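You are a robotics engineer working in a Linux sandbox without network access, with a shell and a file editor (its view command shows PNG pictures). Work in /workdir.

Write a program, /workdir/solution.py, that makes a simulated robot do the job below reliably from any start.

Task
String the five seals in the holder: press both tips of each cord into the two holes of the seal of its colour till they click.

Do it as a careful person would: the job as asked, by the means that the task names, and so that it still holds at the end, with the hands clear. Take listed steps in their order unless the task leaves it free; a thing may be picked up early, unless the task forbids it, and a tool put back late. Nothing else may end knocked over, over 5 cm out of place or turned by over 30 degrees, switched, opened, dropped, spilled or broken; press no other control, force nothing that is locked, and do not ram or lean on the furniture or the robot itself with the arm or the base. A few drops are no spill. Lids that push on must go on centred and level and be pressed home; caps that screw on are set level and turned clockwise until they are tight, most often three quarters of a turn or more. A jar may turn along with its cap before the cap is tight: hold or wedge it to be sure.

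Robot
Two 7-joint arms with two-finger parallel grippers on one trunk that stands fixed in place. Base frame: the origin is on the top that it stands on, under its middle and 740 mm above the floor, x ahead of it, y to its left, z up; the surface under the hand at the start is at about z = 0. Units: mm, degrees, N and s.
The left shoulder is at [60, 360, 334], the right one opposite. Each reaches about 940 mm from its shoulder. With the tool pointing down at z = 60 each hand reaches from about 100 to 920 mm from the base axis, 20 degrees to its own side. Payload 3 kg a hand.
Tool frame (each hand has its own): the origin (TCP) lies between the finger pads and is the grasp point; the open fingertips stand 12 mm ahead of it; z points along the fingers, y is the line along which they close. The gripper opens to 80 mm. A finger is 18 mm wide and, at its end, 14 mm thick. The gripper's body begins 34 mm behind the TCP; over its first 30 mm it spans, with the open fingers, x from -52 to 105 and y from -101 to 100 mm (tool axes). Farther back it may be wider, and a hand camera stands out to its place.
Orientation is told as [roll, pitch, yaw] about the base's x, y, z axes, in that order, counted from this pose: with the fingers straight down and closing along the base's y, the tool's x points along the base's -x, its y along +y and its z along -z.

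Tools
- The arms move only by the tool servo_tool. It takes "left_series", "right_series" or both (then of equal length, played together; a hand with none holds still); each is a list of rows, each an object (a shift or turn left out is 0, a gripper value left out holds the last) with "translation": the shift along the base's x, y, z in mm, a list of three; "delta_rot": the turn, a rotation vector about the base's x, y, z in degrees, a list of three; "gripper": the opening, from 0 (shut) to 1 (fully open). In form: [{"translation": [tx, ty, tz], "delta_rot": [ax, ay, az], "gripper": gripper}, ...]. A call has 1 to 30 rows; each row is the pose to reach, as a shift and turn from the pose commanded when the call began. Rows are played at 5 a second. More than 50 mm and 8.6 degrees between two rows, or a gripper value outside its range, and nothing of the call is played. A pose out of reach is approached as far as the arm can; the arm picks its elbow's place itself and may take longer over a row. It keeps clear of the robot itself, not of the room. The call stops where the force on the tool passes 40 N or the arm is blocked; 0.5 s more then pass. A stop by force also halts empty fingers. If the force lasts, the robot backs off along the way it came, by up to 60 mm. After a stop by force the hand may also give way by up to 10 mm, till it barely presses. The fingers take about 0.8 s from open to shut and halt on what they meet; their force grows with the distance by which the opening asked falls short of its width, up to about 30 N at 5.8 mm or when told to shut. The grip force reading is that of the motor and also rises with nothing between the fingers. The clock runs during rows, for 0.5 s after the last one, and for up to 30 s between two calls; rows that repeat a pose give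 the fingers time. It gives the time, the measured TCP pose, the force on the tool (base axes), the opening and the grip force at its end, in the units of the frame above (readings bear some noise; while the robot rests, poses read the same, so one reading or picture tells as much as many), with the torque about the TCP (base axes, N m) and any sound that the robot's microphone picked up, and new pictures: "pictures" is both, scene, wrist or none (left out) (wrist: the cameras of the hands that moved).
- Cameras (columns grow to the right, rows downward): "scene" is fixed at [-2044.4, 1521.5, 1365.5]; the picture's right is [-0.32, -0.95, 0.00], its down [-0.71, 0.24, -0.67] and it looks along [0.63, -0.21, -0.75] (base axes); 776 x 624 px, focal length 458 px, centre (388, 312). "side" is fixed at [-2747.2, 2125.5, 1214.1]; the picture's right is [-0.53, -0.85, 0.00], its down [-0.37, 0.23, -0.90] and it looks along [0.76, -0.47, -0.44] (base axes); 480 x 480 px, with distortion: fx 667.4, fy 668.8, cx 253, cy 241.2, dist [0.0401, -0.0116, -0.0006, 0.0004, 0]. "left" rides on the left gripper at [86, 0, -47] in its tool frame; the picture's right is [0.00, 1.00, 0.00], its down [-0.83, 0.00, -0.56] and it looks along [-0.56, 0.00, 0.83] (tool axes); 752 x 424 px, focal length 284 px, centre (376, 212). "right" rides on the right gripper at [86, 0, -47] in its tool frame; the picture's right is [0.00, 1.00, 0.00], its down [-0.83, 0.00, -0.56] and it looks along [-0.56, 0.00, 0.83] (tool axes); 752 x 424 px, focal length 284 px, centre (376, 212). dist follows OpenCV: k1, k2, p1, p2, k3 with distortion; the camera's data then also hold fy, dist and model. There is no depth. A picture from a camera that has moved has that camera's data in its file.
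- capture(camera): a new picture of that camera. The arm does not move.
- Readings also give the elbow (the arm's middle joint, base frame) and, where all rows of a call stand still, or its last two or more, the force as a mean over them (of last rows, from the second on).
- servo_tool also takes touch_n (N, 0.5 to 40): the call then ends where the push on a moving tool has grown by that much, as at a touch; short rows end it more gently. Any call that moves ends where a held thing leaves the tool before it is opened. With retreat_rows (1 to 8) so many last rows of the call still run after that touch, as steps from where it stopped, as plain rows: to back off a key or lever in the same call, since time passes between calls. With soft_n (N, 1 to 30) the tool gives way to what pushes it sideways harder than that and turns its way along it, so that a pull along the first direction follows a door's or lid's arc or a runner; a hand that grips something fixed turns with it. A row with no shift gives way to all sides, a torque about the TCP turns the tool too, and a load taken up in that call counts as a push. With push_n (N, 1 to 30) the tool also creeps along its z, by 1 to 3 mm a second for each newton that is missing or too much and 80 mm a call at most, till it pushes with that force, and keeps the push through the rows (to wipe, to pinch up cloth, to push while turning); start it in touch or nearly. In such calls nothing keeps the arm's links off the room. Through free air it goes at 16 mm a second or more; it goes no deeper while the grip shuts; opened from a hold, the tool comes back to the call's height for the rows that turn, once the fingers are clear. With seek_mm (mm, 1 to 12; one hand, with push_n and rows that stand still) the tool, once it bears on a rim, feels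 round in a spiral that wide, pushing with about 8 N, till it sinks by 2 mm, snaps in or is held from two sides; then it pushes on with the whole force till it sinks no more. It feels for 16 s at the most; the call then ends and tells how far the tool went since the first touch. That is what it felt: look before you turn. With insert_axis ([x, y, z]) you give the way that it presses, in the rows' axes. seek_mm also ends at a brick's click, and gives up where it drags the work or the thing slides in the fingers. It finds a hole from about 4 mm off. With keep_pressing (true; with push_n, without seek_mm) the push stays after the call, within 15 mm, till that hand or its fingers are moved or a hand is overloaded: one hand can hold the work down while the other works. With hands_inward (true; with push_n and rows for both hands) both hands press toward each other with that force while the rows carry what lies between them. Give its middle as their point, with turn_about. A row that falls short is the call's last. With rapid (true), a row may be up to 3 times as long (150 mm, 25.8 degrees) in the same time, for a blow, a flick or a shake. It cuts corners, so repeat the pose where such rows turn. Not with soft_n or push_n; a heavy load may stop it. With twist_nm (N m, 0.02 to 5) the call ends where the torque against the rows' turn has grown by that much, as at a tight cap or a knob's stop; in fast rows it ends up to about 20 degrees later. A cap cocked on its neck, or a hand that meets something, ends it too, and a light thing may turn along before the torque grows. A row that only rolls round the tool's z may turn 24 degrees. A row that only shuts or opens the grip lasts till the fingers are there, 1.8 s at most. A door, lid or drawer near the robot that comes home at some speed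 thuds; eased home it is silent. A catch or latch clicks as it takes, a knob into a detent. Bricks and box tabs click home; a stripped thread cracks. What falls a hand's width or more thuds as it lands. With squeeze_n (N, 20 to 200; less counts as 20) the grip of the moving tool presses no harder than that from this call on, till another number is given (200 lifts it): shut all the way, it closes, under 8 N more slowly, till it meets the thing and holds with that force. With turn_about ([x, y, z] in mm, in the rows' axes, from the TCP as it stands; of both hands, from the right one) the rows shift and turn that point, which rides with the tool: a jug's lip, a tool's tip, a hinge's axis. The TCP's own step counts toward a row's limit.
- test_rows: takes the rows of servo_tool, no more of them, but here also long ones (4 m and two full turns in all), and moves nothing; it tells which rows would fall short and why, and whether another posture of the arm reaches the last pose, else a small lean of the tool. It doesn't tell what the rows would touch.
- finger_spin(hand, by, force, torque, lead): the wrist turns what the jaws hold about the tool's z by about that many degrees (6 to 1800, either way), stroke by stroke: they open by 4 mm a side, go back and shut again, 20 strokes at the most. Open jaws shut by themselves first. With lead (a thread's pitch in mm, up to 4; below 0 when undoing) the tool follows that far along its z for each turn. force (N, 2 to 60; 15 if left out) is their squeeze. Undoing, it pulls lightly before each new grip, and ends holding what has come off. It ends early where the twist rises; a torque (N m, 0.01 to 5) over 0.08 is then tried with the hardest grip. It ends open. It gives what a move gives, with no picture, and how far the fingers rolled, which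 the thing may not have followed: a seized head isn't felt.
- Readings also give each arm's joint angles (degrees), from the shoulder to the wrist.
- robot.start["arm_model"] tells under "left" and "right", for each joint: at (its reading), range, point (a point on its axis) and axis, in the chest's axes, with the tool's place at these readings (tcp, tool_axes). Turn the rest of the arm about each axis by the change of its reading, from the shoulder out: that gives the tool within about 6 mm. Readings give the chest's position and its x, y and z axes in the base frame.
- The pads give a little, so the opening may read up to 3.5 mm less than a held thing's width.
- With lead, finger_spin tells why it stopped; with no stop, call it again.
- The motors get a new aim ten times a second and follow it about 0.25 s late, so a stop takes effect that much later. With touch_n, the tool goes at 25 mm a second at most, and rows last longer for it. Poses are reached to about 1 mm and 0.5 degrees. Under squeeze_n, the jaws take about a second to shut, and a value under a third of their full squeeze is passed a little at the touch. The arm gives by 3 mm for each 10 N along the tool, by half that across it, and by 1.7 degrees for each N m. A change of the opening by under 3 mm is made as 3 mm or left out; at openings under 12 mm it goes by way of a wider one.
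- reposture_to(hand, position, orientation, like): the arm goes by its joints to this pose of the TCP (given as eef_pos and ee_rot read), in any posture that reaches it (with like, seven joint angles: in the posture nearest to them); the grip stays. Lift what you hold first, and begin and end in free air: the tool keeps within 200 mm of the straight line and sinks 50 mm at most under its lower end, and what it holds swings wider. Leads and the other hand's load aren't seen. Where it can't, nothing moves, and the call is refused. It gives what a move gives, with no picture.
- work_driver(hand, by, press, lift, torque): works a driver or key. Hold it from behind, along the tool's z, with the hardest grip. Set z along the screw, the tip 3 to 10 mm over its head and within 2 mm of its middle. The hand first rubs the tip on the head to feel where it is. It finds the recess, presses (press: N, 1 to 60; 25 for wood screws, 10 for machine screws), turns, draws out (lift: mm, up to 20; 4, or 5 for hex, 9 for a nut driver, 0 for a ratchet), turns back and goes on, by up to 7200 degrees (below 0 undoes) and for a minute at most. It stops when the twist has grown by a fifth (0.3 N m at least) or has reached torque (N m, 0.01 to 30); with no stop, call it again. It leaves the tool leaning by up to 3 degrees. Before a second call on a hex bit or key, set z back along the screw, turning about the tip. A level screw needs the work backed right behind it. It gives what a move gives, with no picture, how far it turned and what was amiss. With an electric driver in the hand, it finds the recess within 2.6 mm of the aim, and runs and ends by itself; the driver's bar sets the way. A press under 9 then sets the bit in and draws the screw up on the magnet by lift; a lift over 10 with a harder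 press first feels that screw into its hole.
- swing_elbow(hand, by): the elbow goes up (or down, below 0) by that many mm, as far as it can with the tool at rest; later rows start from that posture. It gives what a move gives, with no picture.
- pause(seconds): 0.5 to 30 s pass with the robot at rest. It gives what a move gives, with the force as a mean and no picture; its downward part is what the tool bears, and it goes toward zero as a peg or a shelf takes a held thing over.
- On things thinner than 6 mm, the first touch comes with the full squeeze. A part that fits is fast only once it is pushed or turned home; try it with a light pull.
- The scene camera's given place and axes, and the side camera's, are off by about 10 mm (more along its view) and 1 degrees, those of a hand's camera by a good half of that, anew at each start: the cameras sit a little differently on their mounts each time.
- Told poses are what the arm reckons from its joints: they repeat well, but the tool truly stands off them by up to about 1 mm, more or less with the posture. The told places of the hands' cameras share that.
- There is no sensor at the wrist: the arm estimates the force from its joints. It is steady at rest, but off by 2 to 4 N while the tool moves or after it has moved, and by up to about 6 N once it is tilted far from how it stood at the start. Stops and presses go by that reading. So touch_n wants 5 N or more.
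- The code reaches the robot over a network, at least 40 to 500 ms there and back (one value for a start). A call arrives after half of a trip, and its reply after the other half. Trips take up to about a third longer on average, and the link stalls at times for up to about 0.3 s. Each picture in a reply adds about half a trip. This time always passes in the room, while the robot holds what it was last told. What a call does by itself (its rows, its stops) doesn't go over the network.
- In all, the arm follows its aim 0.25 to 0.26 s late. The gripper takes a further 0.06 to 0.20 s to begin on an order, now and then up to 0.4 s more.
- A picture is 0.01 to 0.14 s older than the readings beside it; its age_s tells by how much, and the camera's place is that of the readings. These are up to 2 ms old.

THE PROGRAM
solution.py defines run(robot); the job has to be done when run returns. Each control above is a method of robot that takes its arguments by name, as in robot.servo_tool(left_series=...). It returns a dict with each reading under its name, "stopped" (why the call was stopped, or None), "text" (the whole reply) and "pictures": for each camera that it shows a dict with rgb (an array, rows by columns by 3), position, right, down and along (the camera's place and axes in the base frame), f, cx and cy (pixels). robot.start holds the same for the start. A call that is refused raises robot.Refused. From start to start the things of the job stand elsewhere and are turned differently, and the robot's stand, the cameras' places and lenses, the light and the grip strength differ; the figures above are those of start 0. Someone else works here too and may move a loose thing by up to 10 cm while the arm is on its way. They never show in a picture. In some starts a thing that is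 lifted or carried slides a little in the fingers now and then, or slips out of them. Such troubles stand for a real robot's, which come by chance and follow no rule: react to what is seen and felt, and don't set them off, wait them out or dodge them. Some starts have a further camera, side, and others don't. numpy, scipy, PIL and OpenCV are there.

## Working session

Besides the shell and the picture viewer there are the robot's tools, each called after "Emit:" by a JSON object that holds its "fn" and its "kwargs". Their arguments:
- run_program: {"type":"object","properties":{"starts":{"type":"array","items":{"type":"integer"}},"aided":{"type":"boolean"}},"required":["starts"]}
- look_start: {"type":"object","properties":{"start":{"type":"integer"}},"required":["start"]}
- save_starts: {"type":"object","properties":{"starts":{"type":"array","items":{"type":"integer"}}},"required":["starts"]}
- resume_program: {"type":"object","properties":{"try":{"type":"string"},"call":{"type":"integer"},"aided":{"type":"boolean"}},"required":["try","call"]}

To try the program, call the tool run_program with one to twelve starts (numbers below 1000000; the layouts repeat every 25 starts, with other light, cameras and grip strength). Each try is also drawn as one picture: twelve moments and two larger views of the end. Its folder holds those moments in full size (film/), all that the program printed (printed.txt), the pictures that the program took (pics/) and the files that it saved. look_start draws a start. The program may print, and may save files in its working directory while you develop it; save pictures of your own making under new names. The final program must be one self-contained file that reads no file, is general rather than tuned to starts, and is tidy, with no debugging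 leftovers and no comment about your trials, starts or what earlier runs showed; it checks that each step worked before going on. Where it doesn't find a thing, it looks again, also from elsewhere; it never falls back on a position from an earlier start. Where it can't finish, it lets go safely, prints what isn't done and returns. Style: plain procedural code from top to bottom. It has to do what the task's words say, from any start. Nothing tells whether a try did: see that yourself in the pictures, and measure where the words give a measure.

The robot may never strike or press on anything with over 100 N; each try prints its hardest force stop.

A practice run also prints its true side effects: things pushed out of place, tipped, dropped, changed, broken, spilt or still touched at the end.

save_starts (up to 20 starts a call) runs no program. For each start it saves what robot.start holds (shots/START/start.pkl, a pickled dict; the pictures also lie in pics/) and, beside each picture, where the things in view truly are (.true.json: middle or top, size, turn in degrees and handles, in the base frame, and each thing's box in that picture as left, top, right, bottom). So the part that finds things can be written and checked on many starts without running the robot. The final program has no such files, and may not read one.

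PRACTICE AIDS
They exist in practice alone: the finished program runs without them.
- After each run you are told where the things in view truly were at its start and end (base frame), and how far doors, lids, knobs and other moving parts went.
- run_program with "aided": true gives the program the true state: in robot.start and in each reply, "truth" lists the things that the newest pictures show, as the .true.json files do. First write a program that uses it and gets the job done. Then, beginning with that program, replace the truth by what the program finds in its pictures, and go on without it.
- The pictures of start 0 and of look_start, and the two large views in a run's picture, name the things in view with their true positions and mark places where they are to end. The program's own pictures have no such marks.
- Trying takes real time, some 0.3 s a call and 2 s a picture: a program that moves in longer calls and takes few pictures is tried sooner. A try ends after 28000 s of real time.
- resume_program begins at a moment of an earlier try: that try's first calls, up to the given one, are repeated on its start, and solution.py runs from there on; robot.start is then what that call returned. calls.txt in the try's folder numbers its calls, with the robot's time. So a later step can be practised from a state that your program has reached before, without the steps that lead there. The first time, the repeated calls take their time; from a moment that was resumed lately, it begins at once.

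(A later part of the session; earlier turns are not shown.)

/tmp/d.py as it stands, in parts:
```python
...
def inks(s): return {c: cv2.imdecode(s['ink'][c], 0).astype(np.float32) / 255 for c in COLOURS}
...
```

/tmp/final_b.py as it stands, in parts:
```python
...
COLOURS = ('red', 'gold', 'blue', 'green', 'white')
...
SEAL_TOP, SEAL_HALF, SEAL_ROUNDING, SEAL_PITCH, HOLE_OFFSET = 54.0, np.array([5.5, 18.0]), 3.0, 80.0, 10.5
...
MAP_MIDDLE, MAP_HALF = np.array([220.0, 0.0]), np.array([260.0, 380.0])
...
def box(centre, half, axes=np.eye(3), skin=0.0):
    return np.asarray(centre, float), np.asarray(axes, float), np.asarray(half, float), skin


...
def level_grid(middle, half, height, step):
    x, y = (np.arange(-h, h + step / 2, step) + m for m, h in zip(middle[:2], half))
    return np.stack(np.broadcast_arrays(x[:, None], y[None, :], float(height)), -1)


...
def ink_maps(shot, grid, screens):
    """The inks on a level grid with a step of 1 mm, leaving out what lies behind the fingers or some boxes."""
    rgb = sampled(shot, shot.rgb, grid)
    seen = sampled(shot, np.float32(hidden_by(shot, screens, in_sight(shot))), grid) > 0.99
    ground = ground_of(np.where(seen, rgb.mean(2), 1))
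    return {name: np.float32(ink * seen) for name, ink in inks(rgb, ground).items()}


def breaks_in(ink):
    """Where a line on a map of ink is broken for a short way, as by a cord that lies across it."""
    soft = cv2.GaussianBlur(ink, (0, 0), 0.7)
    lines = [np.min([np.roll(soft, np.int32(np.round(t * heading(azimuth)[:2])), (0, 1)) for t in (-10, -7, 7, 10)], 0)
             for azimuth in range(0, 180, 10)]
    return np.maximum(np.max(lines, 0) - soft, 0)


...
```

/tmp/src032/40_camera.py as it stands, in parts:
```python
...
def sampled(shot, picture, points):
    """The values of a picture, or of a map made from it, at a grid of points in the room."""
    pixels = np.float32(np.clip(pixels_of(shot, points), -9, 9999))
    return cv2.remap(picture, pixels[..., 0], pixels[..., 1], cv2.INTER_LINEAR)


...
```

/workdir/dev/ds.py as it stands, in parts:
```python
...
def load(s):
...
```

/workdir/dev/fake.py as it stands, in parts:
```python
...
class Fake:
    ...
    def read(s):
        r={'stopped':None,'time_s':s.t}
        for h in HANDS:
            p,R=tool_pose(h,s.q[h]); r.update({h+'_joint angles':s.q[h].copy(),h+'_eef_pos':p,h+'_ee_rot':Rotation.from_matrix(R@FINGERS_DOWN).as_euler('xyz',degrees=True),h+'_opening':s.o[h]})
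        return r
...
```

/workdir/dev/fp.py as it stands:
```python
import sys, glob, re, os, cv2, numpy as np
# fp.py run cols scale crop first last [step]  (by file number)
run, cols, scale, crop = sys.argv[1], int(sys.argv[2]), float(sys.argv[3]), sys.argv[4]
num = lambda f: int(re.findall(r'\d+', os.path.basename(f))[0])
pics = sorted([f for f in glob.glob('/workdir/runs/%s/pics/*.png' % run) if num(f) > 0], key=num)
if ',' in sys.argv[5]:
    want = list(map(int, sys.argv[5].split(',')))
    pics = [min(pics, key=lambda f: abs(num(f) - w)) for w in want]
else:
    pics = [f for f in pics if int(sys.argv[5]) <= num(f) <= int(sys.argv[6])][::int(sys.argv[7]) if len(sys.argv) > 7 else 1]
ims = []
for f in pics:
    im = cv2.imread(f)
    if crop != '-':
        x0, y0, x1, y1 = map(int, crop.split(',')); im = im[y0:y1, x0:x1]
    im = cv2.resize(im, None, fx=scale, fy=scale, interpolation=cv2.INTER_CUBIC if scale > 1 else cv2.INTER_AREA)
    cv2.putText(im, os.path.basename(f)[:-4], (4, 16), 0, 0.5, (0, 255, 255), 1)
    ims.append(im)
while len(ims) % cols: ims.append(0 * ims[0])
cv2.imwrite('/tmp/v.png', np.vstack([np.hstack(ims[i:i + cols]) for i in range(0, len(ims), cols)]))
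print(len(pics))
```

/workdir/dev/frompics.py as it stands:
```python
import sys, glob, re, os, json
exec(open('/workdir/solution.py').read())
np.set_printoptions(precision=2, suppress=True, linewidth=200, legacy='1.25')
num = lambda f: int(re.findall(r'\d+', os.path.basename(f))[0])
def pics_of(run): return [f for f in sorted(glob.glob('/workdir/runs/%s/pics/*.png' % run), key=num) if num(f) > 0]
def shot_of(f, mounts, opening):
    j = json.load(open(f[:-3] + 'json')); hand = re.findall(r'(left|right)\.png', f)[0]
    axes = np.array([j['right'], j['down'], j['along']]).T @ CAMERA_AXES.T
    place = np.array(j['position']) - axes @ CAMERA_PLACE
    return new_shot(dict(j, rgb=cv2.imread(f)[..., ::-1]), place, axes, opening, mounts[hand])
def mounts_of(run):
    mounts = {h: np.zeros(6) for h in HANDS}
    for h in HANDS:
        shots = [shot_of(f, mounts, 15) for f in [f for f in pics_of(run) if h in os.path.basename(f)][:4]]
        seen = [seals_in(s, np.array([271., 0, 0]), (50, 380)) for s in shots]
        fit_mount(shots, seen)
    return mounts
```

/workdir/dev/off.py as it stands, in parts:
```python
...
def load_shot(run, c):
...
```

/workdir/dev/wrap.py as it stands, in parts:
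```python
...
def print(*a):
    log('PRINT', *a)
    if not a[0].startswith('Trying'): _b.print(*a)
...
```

View /tmp/v.png

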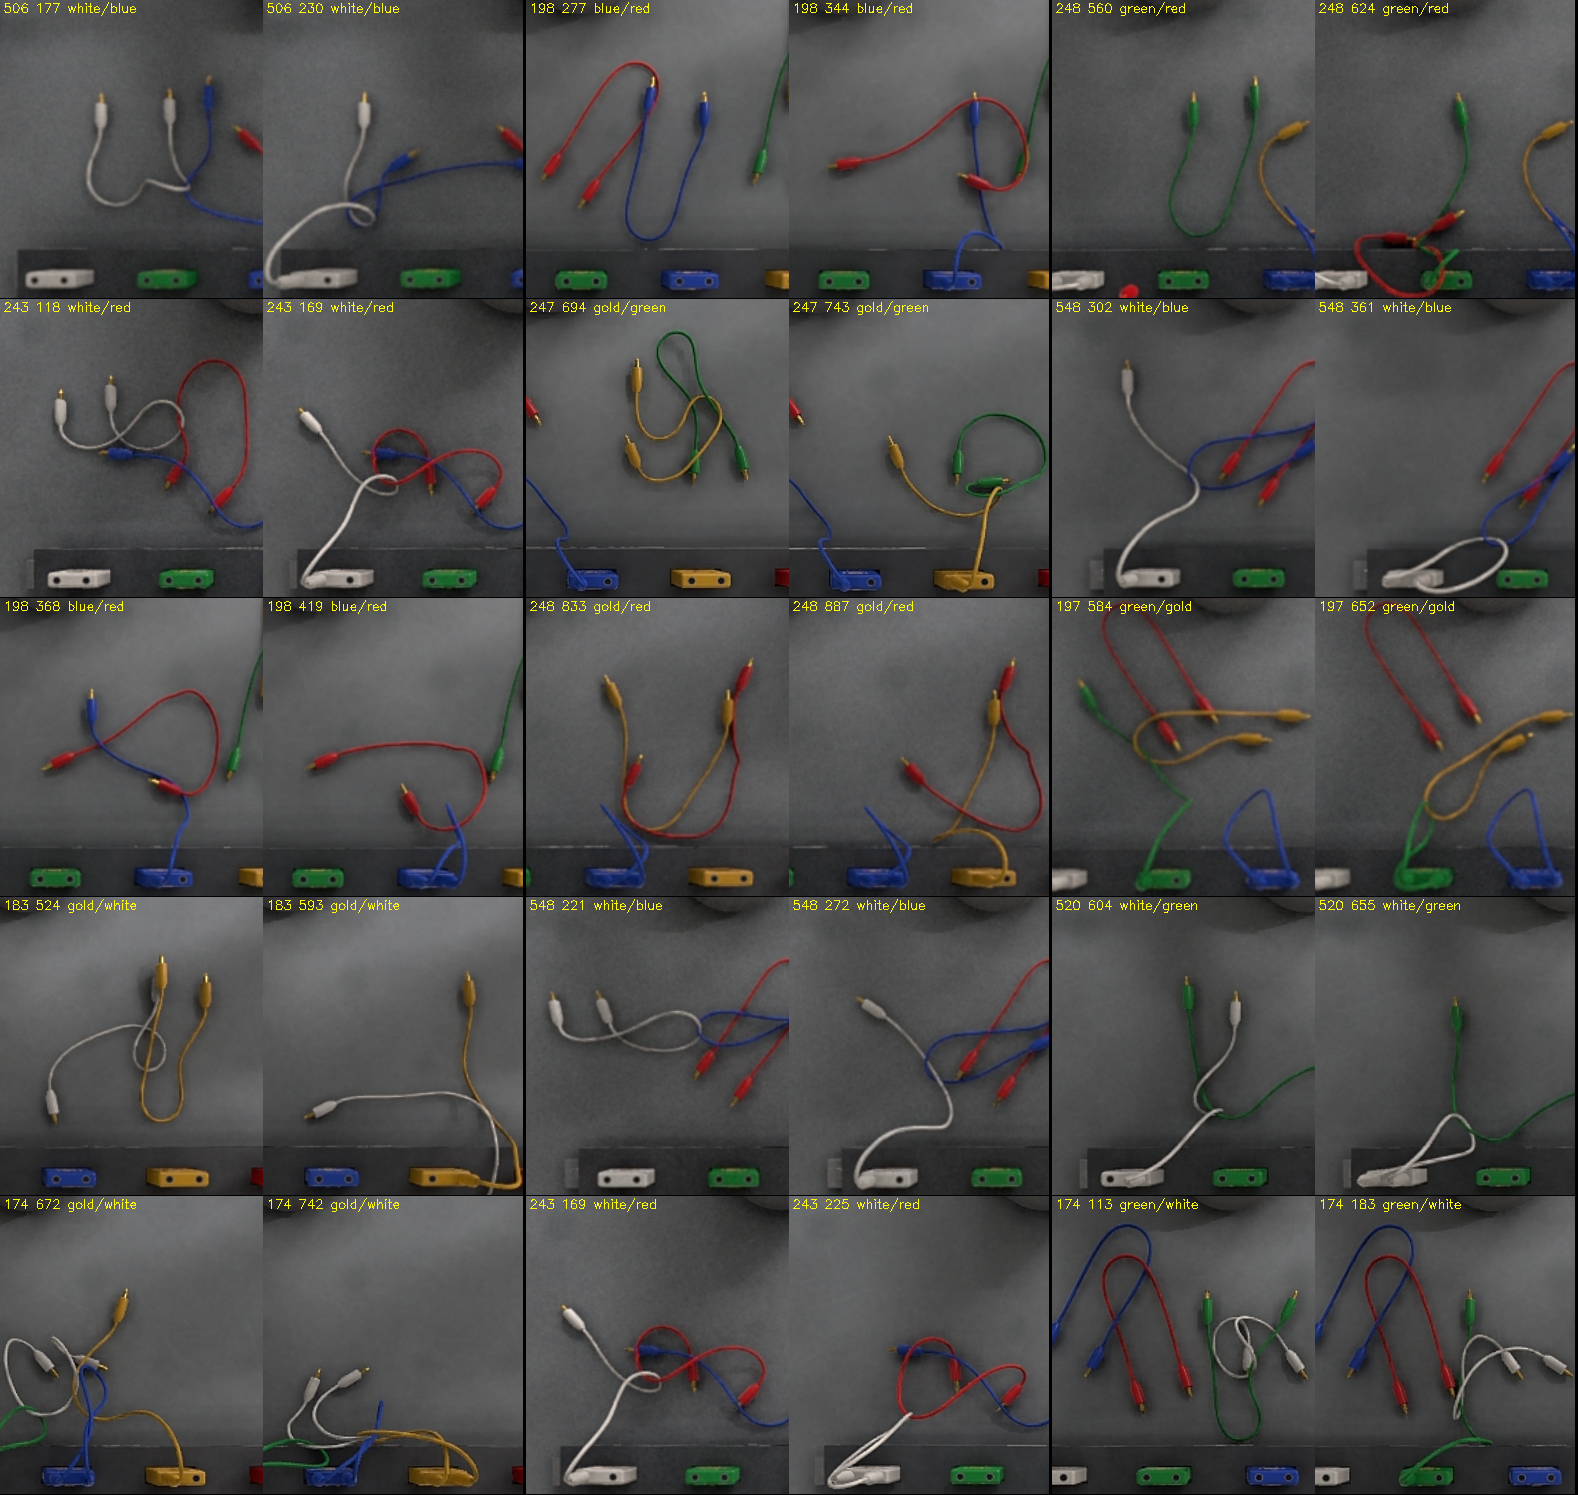

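```bash
cd /workdir && python3 dev/fp.py 033_start312 2 1.6 150,30,650,340 970,973,1038,1041,1063,1070
```

```text
6
```

View /tmp/v.png

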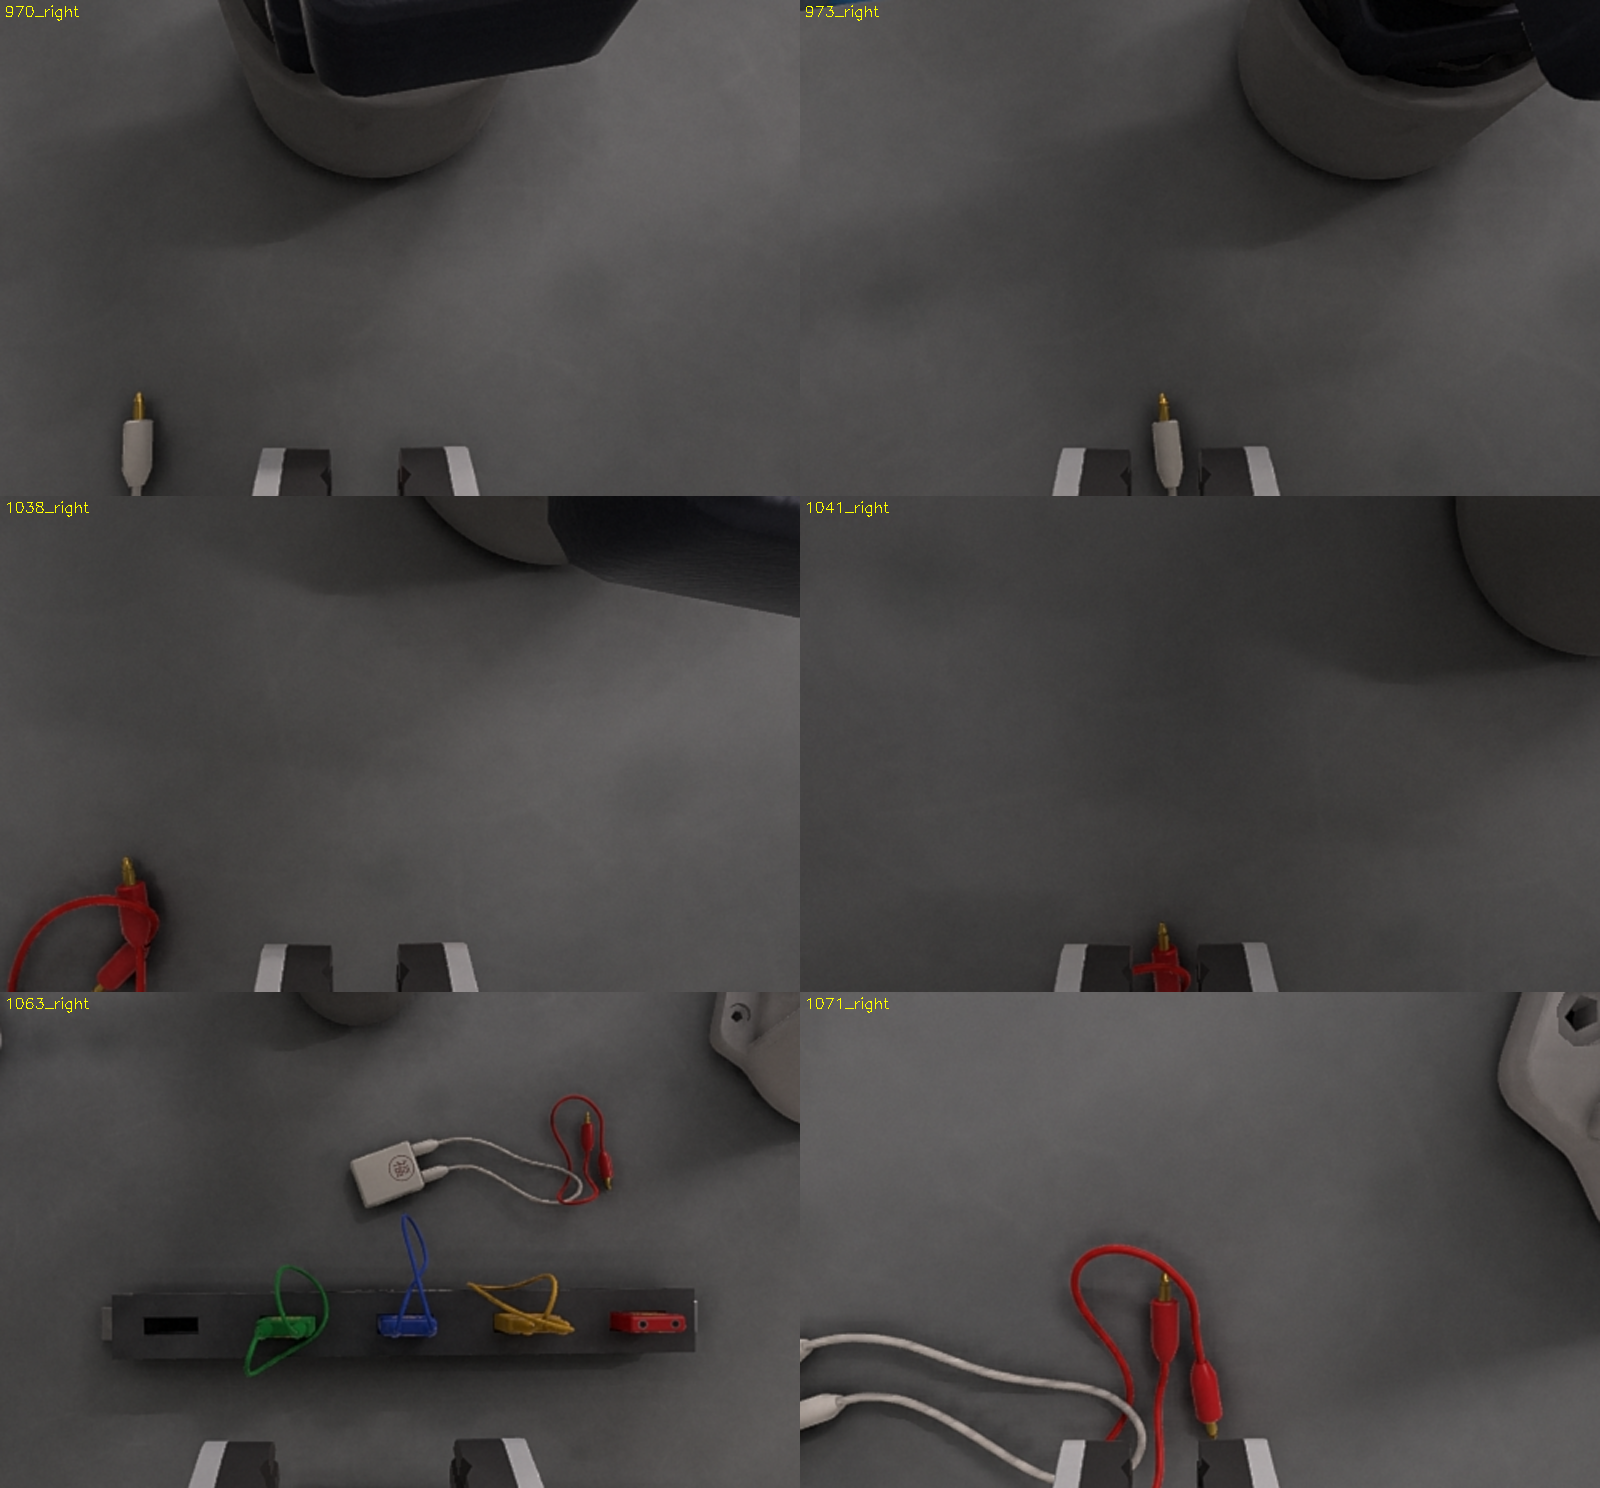

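```bash
cd /workdir && cat > /tmp/f.py <<'E'
exec(open('/workdir/dev/off.py').read())
S = {(s['run'], s['c']): s for R in pickle.load(open('/tmp/surveys.pkl', 'rb')) for s in R}
rows = pickle.load(open('/tmp/rows.pkl', 'rb'))
ink = lambda s, c: cv2.imdecode(s['ink'][c], 0).astype(np.float32) / 255
out = []
for r in rows:
    if r['kind'] == 'press' and r['fc'] == 1 and r['fo'] == 0 and r['t0'] > 3:
        s = S[r['run'], r['c']]; a, b = ink(s, r['col']), ink(s, r['o'])
        over, under = (b * breaks_in(a)).sum(), (a * breaks_in(b)).sum()
        hist = [(x['kind'][0] + 'A' * x['aloft'], int(x['moved'])) for x in rows if x['run'] == r['run'] and x['col'] == r['col'] and x['o'] == r['o'] and x['c'] < r['c']]
        out.append((r, over, under, hist))
print(len(out))
for r, over, under, hist in sorted(out, key=lambda x: -x[0]['moved']):
    since = [m for k, m in hist[max([i for i, h in enumerate(hist) if h[0] == 'p'] or [0]):]]
    if r['moved'] > 25 or over > .25 or max(since, default=0) > 50: print(r['run'], r['c'], r['col'], r['o'], 'moved', r['moved'], 't1', r['t1'], 'over %.2f under %.2f' % (over, under), hist[-4:])
E
python3 /tmp/f.py; cat > /tmp/g.py <<'E'
exec(open('/workdir/dev/frompics.py').read())
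run = '033_start312'; m = mounts_of(run); grid = level_grid(MAP_MIDDLE, MAP_HALF, 4, 1)
K25 = np.ones((25, 25), np.uint8); prev = None
for n in (685, 713, 738, 838, 871, 933, 965, 1033):
    s = shot_of('/workdir/runs/%s/pics/%d_right.png' % (run, n), m, 40)
    ink = ink_maps(s, grid, [box([271, 30, 42], [7, 200, 12])])
    a, b = ink['white'], ink['red']
    moved = prev is not None and min(((b > .4) & (cv2.dilate(prev, K25) < .25)).sum(), ((prev > .4) & (cv2.dilate(b, K25) < .25)).sum())
    print(n, 'over %.2f under %.2f' % ((b * breaks_in(a)).sum(), (a * breaks_in(b)).sum()), moved); prev = b
E
python3 /tmp/g.py
```

```text
213
029_start548 302 white blue moved 377 t1 42 over 0.83 under 1.49 [('m', 157), ('m', 465), ('p', 235), ('m', 0)]
026_start198 368 blue red moved 369 t1 7 over 0.19 under 1.69 [('mA', 0), ('m', 0), ('p', 569), ('m', 47)]
029_start520 604 white green moved 159 t1 24 over 1.14 under 10.26 [('mA', 377), ('m', 0), ('p', 0), ('m', 0)]
026_start174 672 gold white moved 138 t1 21 over 6.59 under 4.77 [('mA', 11), ('mA', 14), ('m', 29), ('p', 5)]
027_start243 169 white red moved 122 t1 14 over 3.18 under 8.44 [('mA', 0), ('m', 99), ('p', 416)]
028_start506 602 red gold moved 34 t1 22 over 3.58 under 12.52 [('mA', 30), ('m', 12), ('p', 19)]
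026_start174 183 green white moved 11 t1 19 over 3.75 under 4.20 [('mA', 195), ('m', 274), ('m', 18), ('p', 96)]
028_start502 1077 green white moved 6 t1 0 over 1.37 under 2.51 [('m', 0), ('m', 0), ('p', 0), ('m', 8)]
026_start197 156 blue white moved 5 t1 22 over 1.34 under 0.66 [('mA', 0), ('m', 0), ('p', 13)]
032_start816 415 gold white moved 4 t1 13 over 0.36 under 4.31 [('mA', 6), ('m', 2), ('p', 4), ('m', 19)]
026_start174 421 blue white moved 2 t1 2 over 1.48 under 1.56 [('mA', 3), ('m', 16), ('p', 0), ('m', 17)]
026_start182 182 gold green moved 0 t1 23 over 6.85 under 5.20 [('mA', 0), ('m', 0), ('p', 0), ('m', 0)]
026_start183 593 gold white moved 0 t1 23 over 0.72 under 8.74 [('m', 0), ('mA', 5), ('m', 192), ('p', 274)]
026_start188 208 red gold moved 0 t1 0 over 1.11 under 0.00 [('mA', 30), ('m', 14), ('p', 12), ('m', 1)]
026_start189 183 red white moved 0 t1 3 over 0.25 under 0.00 [('mA', 0), ('m', 0), ('p', 0), ('m', 0)]
026_start198 368 blue gold moved 0 t1 0 over 0.00 under 0.00 [('mA', 17), ('m', 6), ('p', 59), ('m', 29)]
026_start198 571 green gold moved 0 t1 0 over 0.90 under 0.00 [('mA', 451), ('mA', 26), ('m', 20), ('p', 0)]
027_start238 664 gold blue moved 0 t1 5 over 1.54 under 1.70 [('mA', 0), ('mA', 0), ('m', 0), ('p', 0)]
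027_start238 866 blue red moved 0 t1 0 over 1.25 under 2.87 [('mA', 0), ('m', 0), ('p', 0)]
027_start243 683 gold green moved 0 t1 52 over 1.15 under 0.62 [('m', 0), ('p', 0), ('m', 0), ('m', 0)]
027_start245 373 gold green moved 0 t1 7 over 0.47 under 1.07 [('m', 0), ('mA', 0), ('m', 0), ('p', 0)]
027_start246 468 green blue moved 0 t1 0 over 0.63 under 5.17 [('mA', 20), ('m', 0), ('p', 0), ('m', 0)]
028_start500 464 gold red moved 0 t1 95 over 1.41 under 3.06 [('mA', 0), ('mA', 0), ('m', 0), ('p', 0)]
028_start506 230 white blue moved 0 t1 8 over 0.72 under 2.35 [('m', 0), ('p', 7), ('p', 742)]
028_start516 256 blue white moved 0 t1 34 over 0.87 under 0.65 [('mA', 2), ('p', 1)]
028_start518 727 blue white moved 0 t1 3 over 1.08 under 1.56 [('mA', 1), ('m', 39), ('p', 8), ('mA', 1)]
028_start518 827 green white moved 0 t1 0 over 1.35 under 1.43 [('mA', 0), ('m', 5), ('p', 4)]
028_start522 464 gold red moved 0 t1 61 over 7.19 under 17.33 [('mA', 0), ('m', 0), ('p', 0)]
028_start523 749 gold red moved 0 t1 89 over 0.50 under 9.27 [('mA', 0), ('m', 0), ('m', 0), ('p', 0)]
028_start524 357 green blue moved 0 t1 0 over 0.70 under 14.37 [('mA', 0), ('mA', 0), ('m', 0), ('p', 0)]
029_start501 720 gold red moved 0 t1 44 over 1.18 under 7.10 [('mA', 0), ('m', 0), ('p', 0), ('m', 0)]
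029_start501 720 gold white moved 0 t1 13 over 0.31 under 0.75 [('mA', 1), ('m', 0), ('p', 0), ('m', 1)]
029_start503 530 gold red moved 0 t1 66 over 1.21 under 6.17 [('mA', 0), ('m', 0), ('p', 0), ('m', 0)]
029_start505 246 gold red moved 0 t1 26 over 0.99 under 14.32 [('mA', 0), ('m', 0), ('p', 0)]
029_start509 772 gold blue moved 0 t1 0 over 0.43 under 1.35 [('m', 0), ('m', 0), ('p', 0), ('m', 0)]
029_start519 826 blue green moved 0 t1 0 over 1.91 under 2.87 [('mA', 0), ('m', 0), ('m', 0), ('p', 0)]
029_start520 243 gold red moved 0 t1 49 over 0.97 under 9.60 [('mA', 0), ('m', 0), ('p', 0), ('m', 0)]
029_start521 594 gold red moved 0 t1 140 over 6.78 under 18.96 [('mA', 0), ('m', 0), ('p', 0)]
029_start521 594 gold green moved 0 t1 45 over 0.64 under 0.33 [('mA', 0), ('m', 0), ('p', 0)]
031_start703 481 blue gold moved 0 t1 2 over 0.31 under 6.86 [('mA', 10), ('mA', 15), ('m', 4), ('p', 0)]
031_start709 801 gold red moved 0 t1 23 over 0.30 under 3.70 [('m', 0), ('mA', 591), ('m', 0), ('p', 0)]
031_start718 544 gold green moved 0 t1 63 over 0.48 under 1.37 [('mA', 0), ('p', 0), ('m', 0), ('m', 0)]
031_start724 222 gold red moved 0 t1 66 over 0.64 under 3.74 [('mA', 0), ('m', 0), ('p', 0)]
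032_start800 541 gold red moved 0 t1 61 over 4.51 under 4.80 [('mA', 0), ('p', 0)]
032_start801 650 gold green moved 0 t1 24 over 2.55 under 2.29 [('m', 0), ('mA', 0), ('m', 0), ('p', 0)]
032_start803 567 gold red moved 0 t1 80 over 1.74 under 3.12 [('mA', 0), ('mA', 0), ('m', 0), ('p', 0)]
032_start807 426 white blue moved 0 t1 51 over 0.54 under 0.25 [('m', 0), ('p', 0), ('m', 0)]
032_start807 517 white red moved 0 t1 0 over 0.67 under 0.03 [('p', 0), ('m', 0), ('p', 0), ('m', 0)]
032_start807 832 green blue moved 0 t1 12 over 0.72 under 6.39 [('mA', 0), ('m', 0), ('p', 0)]
032_start809 410 gold green moved 0 t1 11 over 6.46 under 7.15 [('mA', 0), ('mA', 0), ('m', 0), ('p', 0)]
685 over 0.65 under 7.02 False
713 over 4.39 under 6.70 239
738 over 1.09 under 14.48 439
838 over 1.84 under 3.78 201
871 over 1.48 under 3.52 0
933 over 0.03 under 4.60 211
965 over 0.44 under 11.36 6
1033 over 2.12 under 3.40 0
```

```bash
cd /workdir && sed -n 28,65p src/45_tips.py; sed -n 60,96p src/40_camera.py; cat > /tmp/h.py <<'E'
exec(open('/workdir/dev/off.py').read())
S = pickle.load(open('/tmp/surveys.pkl', 'rb'))
V = {c: [] for c in COLOURS}
for R in S:
    for s in R[::3] + R[-1:]:
        shot = load_shot(s['run'], s['c'])
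        for c, h in s['holes'].items():
            top = sampled(shot, shot.rgb, level_grid(h.mean(0), (3, 15), SEAL_TOP, 1))
            V[c].append((np.percentile(top.max(2), 75), s['run'], s['c']))
for c in V: print(c, np.percentile([v[0] for v in V[c]], [0, 1, 50]).round(2).tolist(), [(round(float(v[0]), 2), *v[1:]) for v in sorted(V[c])[:3]])
E
python3 /tmp/h.py; cat > /tmp/g.py <<'E'
exec(open('/workdir/dev/frompics.py').read())
run = '033_start312'; m = mounts_of(run)
for n in (1033, 1063, 1089, 1244, 1366, 1424):
    f = glob.glob('/workdir/runs/%s/pics/%d_*.png' % (run, n))[0]
    s = shot_of(f, m, 40)
    print(n, [np.percentile(sampled(s, s.rgb, level_grid(np.array([271, y]), (3, 15), SEAL_TOP, 1)).max(2), 75).round(2) for y in (-130, -90, -50, 30, 110, 150, 190)])
E
python3 /tmp/g.py
```

```text
    score = np.concatenate([contrast(part, 6) for part in np.array_split(guess, 12)])
    guess = guess[score.argmax()] + np.mgrid[-8:9:2, -10:11:2, -4:5].reshape(3, -1).T
    score = contrast(guess, 3)
    best = guess[score.argmax()]
    return (best * [1, 1, 0], best[2]) if score.max() > 0.08 else None


# ---------------------------------------------------------------- cords and tips

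def inks(rgb, ground):
    """How much of each cord's colour, and of brass, the pixels hold; ground is the brightness around them."""
    light = rgb.mean(-1)
    chroma = (rgb - light[..., None]) / (3 * light[..., None] + 0.3)
    hues = np.float32([TINTS[colour] for colour in COLOURS[:4]]) - np.float32(1 / 3)
    amount = chroma @ np.float32(unit(hues)).T
    nearest = amount.argmax(-1)
    ink = {colour: np.clip(1.7 * amount[..., k] / np.linalg.norm(hues[k]) - 0.25, 0, 1) * (nearest == k)
           for k, colour in enumerate(COLOURS[:4])}
    ink['brass'] = np.clip(amount[..., 1] / 0.09 - 0.25, 0, 1) * (nearest == 1)
    ink['white'] = np.clip((light / (ground + 0.05) - 1.15) / 0.55, 0, 1) * np.clip(2.5 - amount.max(-1) / 0.03, 0, 1)
    return ink


def ground_of(light):
    return cv2.medianBlur(np.uint8(np.clip(100 * light, 0, 255)), 31) / np.float32(100)


def hidden_by(shot, solids, mask):
    """Clears the pixels of a mask that some boxes cover."""
    signs = np.mgrid[-1:2:2, -1:2:2, -1:2:2].reshape(3, -1).T
    eye, view = camera_of(shot)
    for centre, axes, half, _ in solids:
        corners = centre + (signs * half) @ axes.T
        if ((corners - eye) @ view[:, 2]).min() > 5:
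            cv2.fillConvexPoly(mask, cv2.convexHull(np.int32(np.round(pixels_of(shot, corners)))), 0)
    return mask


    r = step * np.hypot(*np.mgrid[-n:n + 1, -n:n + 1])
    weight = np.clip((radius - r) / step + 0.5, 0, 1) * np.clip((r - hollow) / step + 0.5, 0, 1)
    return np.float32(weight / weight.sum())


def peaks(score, least, apart):
    top = (score >= cv2.dilate(score, np.ones((2 * apart + 1,) * 2))) & (score > least)
    found = np.argwhere(top)
    return found[np.argsort(-score[top])]


# ---------------------------------------------------------------- seals

def holes_in(shot, middle, half):
    """The dark round spots at the height of the seals' tops within some area."""
    step = 0.5
    grid = level_grid(middle, half, SEAL_TOP, step)
    value = sampled(shot, shot.rgb * in_sight(shot)[..., None], grid).max(2)
    inner = cv2.filter2D(value, -1, disc(1.6, step))
    soft = cv2.GaussianBlur(value, (0, 0), 1.2)
    around = np.min([np.roll(soft, np.int32(np.round(heading(a)[:2] * 4.1 / step)), (0, 1))
                     for a in range(0, 360, 30)], 0)
    rim, core = (cv2.filter2D(value, -1, shape) for shape in (disc(3.8, step, 2.6), disc(2.6, step)))
    depth = cv2.GaussianBlur(rim - core, (0, 0), 1)
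    holes = []
    for i, j in peaks(np.float32(depth * (around > 1.2 * inner + 0.08)), 0.05, 6)[:60]:
        patch = depth[i - 1:i + 2, j - 1:j + 2]
        if patch.shape == (3, 3):
            slip = [(p[2] - p[0]) / max(4 * p[1] - 2 * p[0] - 2 * p[2], 1e-6) for p in (patch[:, 1], patch[1])]
            holes.append(grid[i, j] + step * np.append(np.clip(slip, -1, 1), 0))
    return holes


def colour_name(rgb):
    tint = rgb / rgb.sum()
    return min(COLOURS, key=lambda colour: np.linalg.norm(tint - TINTS[colour]))

red [1.05, 1.09, 1.53] [(1.05, '029_start511', 916), (1.06, '029_start511', 684), (1.07, '026_start189', 1047)]
gold [1.19, 1.22, 1.63] [(1.19, '032_start800', 590), (1.19, '027_start249', 994), (1.19, '027_start249', 1117)]
blue [1.0, 1.07, 1.31] [(1.0, '026_start174', 1556), (1.02, '026_start174', 1608), (1.03, '026_start174', 1092)]
green [0.85, 0.9, 1.03] [(0.85, '028_start524', 808), (0.87, '026_start174', 1608), (0.88, '028_start524', 721)]
white [0.24, 0.51, 1.72] [(0.24, '028_start547', 1251), (0.33, '028_start547', 1505), (0.33, '028_start547', 1505)]
1033 [1.59, 0.47, 1.08, 1.13, 1.32, 0.6, 1.64]
1063 [0.52, 0.53, 1.08, 1.16, 1.35, 0.6, 1.66]
1089 [0.41, 0.54, 1.08, 1.15, 1.4, 0.61, 1.68]
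1244 [0.43, 0.54, 1.06, 1.17, 1.27, 0.57, 1.13]
1366 [0.48, 0.54, 1.09, 1.15, 1.33, 0.64, 0.61]
1424 [0.52, 0.54, 1.11, 1.14, 1.41, 0.64, 0.61]
```

```bash
cd /workdir && sed -i 's/np.percentile(top.max(2), 75)/inks(top, 0.65)[c].mean()/' /tmp/h.py && cat >> /tmp/h.py <<'E'
print(sorted((v[2], round(float(v[0]), 2)) for v in V['white'] if v[1] == '028_start547'))
print(sorted(round(float(v[0]), 2) for v in V['white'])[:16])
E
python3 /tmp/h.py; cat > /tmp/g.py <<'E'
exec(open('/workdir/dev/frompics.py').read())
run = '033_start312'; m = mounts_of(run)
for n in (1033, 1063, 1089, 1244, 1366, 1424, 1609):
    f = glob.glob('/workdir/runs/%s/pics/%d_*.png' % (run, n))[0]
    s = shot_of(f, m, 40)
    print(n, [inks(sampled(s, s.rgb, level_grid(np.array([271, y]), (3, 15), SEAL_TOP, 1)), .65)[c].mean().round(2) for y, c in zip((-130, -50, 30, 110, 190), COLOURS[::-1])])
E
python3 /tmp/g.py; grep -E 'STEP|PRINT|HEARD|STOPPED' runs/028_start547/log.txt | cut -c1-120 | tail -42
```

```text
red [0.72, 0.74, 0.83] [(0.72, '027_start247', 1318), (0.73, '028_start523', 148), (0.73, '028_start523', 40)]
gold [0.79, 0.83, 0.9] [(0.79, '031_start724', 886), (0.82, '028_start523', 148), (0.82, '026_start189', 279)]
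blue [0.77, 0.79, 0.86] [(0.77, '026_start197', 1375), (0.77, '026_start197', 1375), (0.78, '031_start703', 253)]
green [0.63, 0.7, 0.77] [(0.63, '029_start548', 1364), (0.67, '029_start548', 1300), (0.68, '032_start801', 751)]
white [0.0, 0.0, 0.96] [(0.0, '026_start188', 971), (0.0, '026_start188', 1166), (0.0, '026_start188', 1306)]
[(34, 0.86), (122, 0.86), (378, 0.82), (482, 0.81), (618, 0.89), (729, 1.0), (823, 1.0), (995, 1.0), (1112, 1.0), (1251, 0.0), (1363, 0.0), (1505, 0.0), (1505, 0.0)]
[0.0, 0.0, 0.0, 0.0, 0.0, 0.0, 0.0, 0.0, 0.0, 0.0, 0.0, 0.76, 0.77, 0.78, 0.78, 0.78]
1033 [0.98, 1.0, 1.0, 0.99, 0.81]
1063 [0.0, 1.0, 1.0, 0.99, 0.82]
1089 [0.0, 1.0, 1.0, 1.0, 0.82]
1244 [0.0, 1.0, 1.0, 0.99, 0.99]
1366 [0.0, 1.0, 1.0, 0.99, 0.0]
1424 [0.0, 1.0, 1.0, 1.0, 0.0]
1609 [0.0, 1.0, 0.99, 1.0, 0.0]
 772 c482 STEP blue press right [129.  50.   4.] (45, 0, 0) 0
 827 c522 HEARD snap
 848 c533 STEP white press right [ 132. -180.    4.] (45, 0, 0) 0
 904 c571 HEARD snap
 938 c591 STEP red move right [153.1 -47.4   4. ] (20, 180, 0) 1.8
 987 c618 STEP red move right [168. -41.   4.] (20, 0, 0) 1.0
1029 c643 STEP red press right [132.  90.   4.] (45, 0, 0) 0
1085 c684 HEARD snap
1105 c695 STEP white move right [ 280.3 -169.7   34. ] (0, 180, -25) 9.8
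1161 c723 PRINT Trying again: the white tip is not where it was seen.
1185 c738 STEP gold move right [134.9 180.5   4. ] (0, 180, 25) 5.4
1236 c765 STEP gold move right [133.  90.   4.] (0, 180, 0) 7.1
1287 c794 STEP gold move right [179.3 -18.1   4. ] (0, 180, 25) 4.5
1337 c823 STEP gold press right [104.2  99.    4. ] (45, 0, 0) 0
1393 c863 HEARD snap
1414 c874 STEP gold press right [118.  60.   4.] (45, 0, 0) 0
1467 c913 HEARD snap
1501 c933 STEP red press right [119.  131.5   4. ] (45, 0, 0) 0
1569 c984 HEARD snap
1603 c1004 STEP green move right [176.  159.8   4. ] (20, 0, 0) 2.1
1651 c1032 STEP green move right [166.3 101.7   4. ] (20, 180, 0) 2.6
1701 c1061 STEP green press right [ 119. -101.    4.] (45, 0, 0) 0
1758 c1101 HEARD snap
1780 c1112 STEP green move right [132. -60.   4.] (20, 0, 0) 2.5
1825 c1138 STEP green press right [118.2 -31.4   4. ] (45, 0, 0) 0
1881 c1179 HEARD snap
1917 c1199 STEP white pull 16
1927 c1204 STOPPED reposture_to stopped (right hand): the arm was blocked (forearm on something outside); the commanded 
1983 c1230 STOPPED servo_tool stopped in row 1 (right hand): the force on the tool passed its limit at 50 N (the reading
1990 c1235 HEARD thud, thud
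2025 c1251 STEP white pull 20
2088 c1280 PRINT Trying again: something lies under the fingers.
2100 c1287 STEP white pull 24
2160 c1315 PRINT Trying again: something lies under the fingers.
2173 c1323 STEP white pull 28
2245 c1355 PRINT Trying again: something lies under the fingers.
2257 c1363 STEP white pull 32
2305 c1388 PRINT Trying again: something lies under the fingers.
2317 c1395 STEP white pull 36
2371 c1421 PRINT Trying again: something lies under the fingers.
2503 c1501 PRINT Trying again: a white tip is not in its hole.
2521 c1509 PRINT Not done: 2 white tip(s) not in the seal.
```

```bash
cd /workdir && python3 - <<'E'
import pickle, numpy as np, glob, re
np.set_printoptions(precision=2, suppress=True, linewidth=200, legacy='1.25')
A = pickle.load(open('/tmp/aims2.pkl', 'rb'))
for c in ('red', 'gold', 'blue', 'green', 'white'):
  for h in ('right', 'left'):
    B = [a for a in A if a['col'] == c and a['hand'] == h]
    ta = np.array([a['F'] @ (a['tip'] - a['hole']) for a in B]); tot = np.array([a['F'] @ (a['tip'] - a['th']) for a in B])
    print(c, h, len(B), 'tip-aim', ta.mean(0), ta.std(0), 'total', tot.mean(0), tot.std(0))
for f in sorted(glob.glob('/workdir/runs/02[6-9]_*/log.txt') + glob.glob('/workdir/runs/03*/log.txt')):
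    L = open(f).readlines(); i = 0
    for i, l in enumerate(L):
        if ' above 0 0' in l:
            j = next(k for k in range(i, len(L)) if ' open ' in L[k] or k == len(L) - 1)
            seg = L[i:j]
            if sum(' above ' in s for s in seg) > 1 or not any('HEARD snap' in s for s in seg):
                print(f[14:26], l.split()[1], [s for s in L[:i] if 'STEP' in s][-1].split()[3:6:2])
                for s in seg:
                    if re.search(' (above|probe|pushed) ', s): print('    ', re.sub(r'yaw \S+ ', '', ' '.join(s.split()[2:]))[:130])
E
```

```text
red right 103 tip-aim [-0.1  -0.41] [0.73 0.72] total [-0.01 -0.29] [0.76 0.6 ]
red left 33 tip-aim [-0.19  0.21] [0.45 0.75] total [-0.12  0.14] [0.8  0.61]
gold right 112 tip-aim [-0.14 -0.32] [0.57 0.64] total [-0.04 -0.23] [0.62 0.49]
gold left 26 tip-aim [-0.05  0.4 ] [0.71 0.75] total [-0.11  0.28] [0.8  0.45]
blue right 83 tip-aim [-0.06 -0.3 ] [0.49 0.68] total [ 0.01 -0.24] [0.49 0.47]
blue left 53 tip-aim [-0.08  0.2 ] [0.71 0.93] total [-0.1   0.13] [0.82 0.67]
green right 98 tip-aim [-0.14 -0.28] [0.71 0.73] total [-0.12 -0.18] [0.67 0.55]
green left 38 tip-aim [-0.29  0.4 ] [0.67 1.03] total [-0.4   0.28] [0.75 0.72]
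white right 100 tip-aim [-0.12 -0.3 ] [0.6  0.78] total [-0.15 -0.16] [0.74 0.69]
white left 37 tip-aim [-0.17  0.5 ] [0.51 0.97] total [-0.34  0.35] [0.86 0.87]
026_start183 c916 ['blue', 'left']
     above 0 0 [271.6 40.2 54.2] T-me [-0.5 1.3 0.7] tilt 6
     probe 2 4.7:1 3.6:4 3.5:7 3.6:14 3.4:16
     above -1.8 0 [271.4 40.3 54.2] T-me [-1.2 1. 0.2] tilt 2
     probe 1 4.3:0 3.1:1 1.4:1 1.0:5 0.2:10 -0.0:11
     pushed False d[-0.3 0.1] f[4. 0.] -0.6:14
028_start547 c153 ['white', 'right']
     above 0 0 [ 271. -141.2 54.1] T-me [ 1.2 -1.2 0.5] tilt 6
     probe 1 4.2:2 3.4:4 3.3:7 3.0:15
     above -1.8 0 [ 271.3 -141. 54.1] T-me [ 1. -1.7 0.7] tilt 8
     probe -3 4.4:-0 3.2:2 3.0:7 3.0:11
     above 1.8 0 [ 271.2 -141.1 54.1] T-me [ 1.2 -1.6 1. ] tilt 10
     probe -3 4.1:-0 3.0:-1 2.8:7 2.8:12
     above -3.6 0 [ 271.2 -141.1 54.1] T-me [ 1.1 -1.6 0.5] tilt 12
     probe -2 4.0:-1 2.1:2 1.8:5 0.7:8 0.1:11 -0.4:16
     pushed False d[0.1 0.1] f[0. 0.] 5.5:19 4.1:20 3.0:21 1.6:20 0.3:20 0.2:28
028_start547 c319 ['white', 'right']
     above 0 0 [ 270. -139.8 54.1] T-me [-0.3 0.7 0.3] tilt 1
     probe 2 4.4:-1 3.4:4 3.3:8 3.1:15
     above -1.8 0 [ 270.1 -139.6 54.1] T-me [-0.7 -0. 1. ] tilt 2
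     probe -2 4.2:-2 3.2:3 3.0:6 3.0:15
     above 1.8 0 [ 270.1 -139.6 54.1] T-me [ 0. -0.2 0.9] tilt 1
     probe -2 3.8:-0 3.3:2 3.1:8 3.1:12
     above -3.6 0 [ 269.6 -140.2 54.1] T-me [-0.7 0.7 1.2] tilt 2
     probe -2 3.7:-0 3.1:2 3.1:8 2.9:14
     above 3.6 0 [ 269.7 -140. 54.1] T-me [-0.2 0.8 0.7] tilt 3
     probe 0 4.7:1 3.7:4 3.2:7 2.8:10 2.5:17
028_start547 c962 ['red', 'right']
     above 0 0 [270.7 178.9 54.1] T-me [-1.2 2.2 0.2] tilt 1
     probe 3 3.9:3 3.7:5 3.8:10 3.7:12 3.6:17
     above -1.8 0 [270.5 178.8 54.1] T-me [-1.4 2.4 0.5] tilt 1
     probe 0 3.5:4 3.1:3 2.1:5 1.3:7 0.9:9 0.3:11 -0.2:13
     pushed True d[0.2 0.1] f[3. 0.] 5.7:14 4.9:18 3.3:18 2.2:18
029_start501 c752 ['gold', 'left']
     above 0 0 [270.9 20.2 54. ] T-me [-1.9 -1.2 -0.2] tilt 0
     probe 3 4.6:4 4.3:7 4.2:13 4.2:16
     above -1.8 0 [271. 20.1 54. ] T-me [-1.8 -1. -0.3] tilt 0
     probe 3 4.1:2 3.2:6 2.3:7 1.7:10 0.9:12 -0.2:14
     pushed True d[-0.2 0.1] f[-1. -2.] 5.0:16 3.7:17 2.1:17
029_start503 c561 ['gold', 'right']
     above 0 0 [271.4 99.8 54.2] T-me [-0.6 -0.1 -0.3] tilt 0
     probe -0 4.1:-1 4.0:4 4.0:9 4.0:11 3.9:18
     above -1.8 0 [270.3 98.7 54.2] T-me [-0.1 -0.8 -0.6] tilt 9
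     probe 0 4.2:0 3.4:4 2.5:5 1.9:8 1.5:10 1.1:12 0.7:16
     pushed True d[ 0.5 -0.4] f[ 0. -4.] 6.7:19 6.0:22 4.4:22 3.1:22 1.6:23
031_start706 c731 ['white', 'left']
     above 0 0 [ 272.9 -188.3 53.3] T-me [0. 0.5 0.6] tilt 0
     probe 1 4.2:1 4.2:5 4.2:8 4.1:10 4.1:15
     above -1.8 0 [ 272.9 -188.3 53.3] T-me [-0.6 -0.5 0.3] tilt 0
     probe 1 4.3:1 4.1:6 4.1:8 4.0:13 4.0:15
     above 1.8 0 [ 273. -188.5 53.3] T-me [0. 0.3 0.6] tilt 0
     probe 0 4.2:1 3.0:3 2.3:5 1.5:6 1.0:9 0.3:12 0.2:13 -0.6:17
     pushed True d[0. 0.] f[-2. -1.] 3.8:16 3.0:16 1.5:18
```

```bash
cd /workdir && python3 dev/fp.py 033_start312 4 1.9 276,140,476,380 756,765,768,777,910,995,1004,1013 && cp /tmp/v.png /tmp/v1.png; ls runs/033_start302/pics | grep png | awk -F_ '$1>=1400 && $1<=1500' | tr '\n' ' ';  python3 dev/fp.py 033_start302 4 1.9 276,140,476,380 1439,1442,1452,1464; python3 -c "
import cv2,numpy as np
cv2.imwrite('/tmp/v.png', np.vstack([cv2.imread('/tmp/v1.png'), cv2.imread('/tmp/v.png')]))"
```

```text
8
1414_left.png 1418_left.png 1421_left.png 1430_left.png 1436_left.png 1439_left.png 1442_left.png 1451_left.png 1461_left.png 1482_left.png 1489_left.png 1492_left.png 1500_left.png 4
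```

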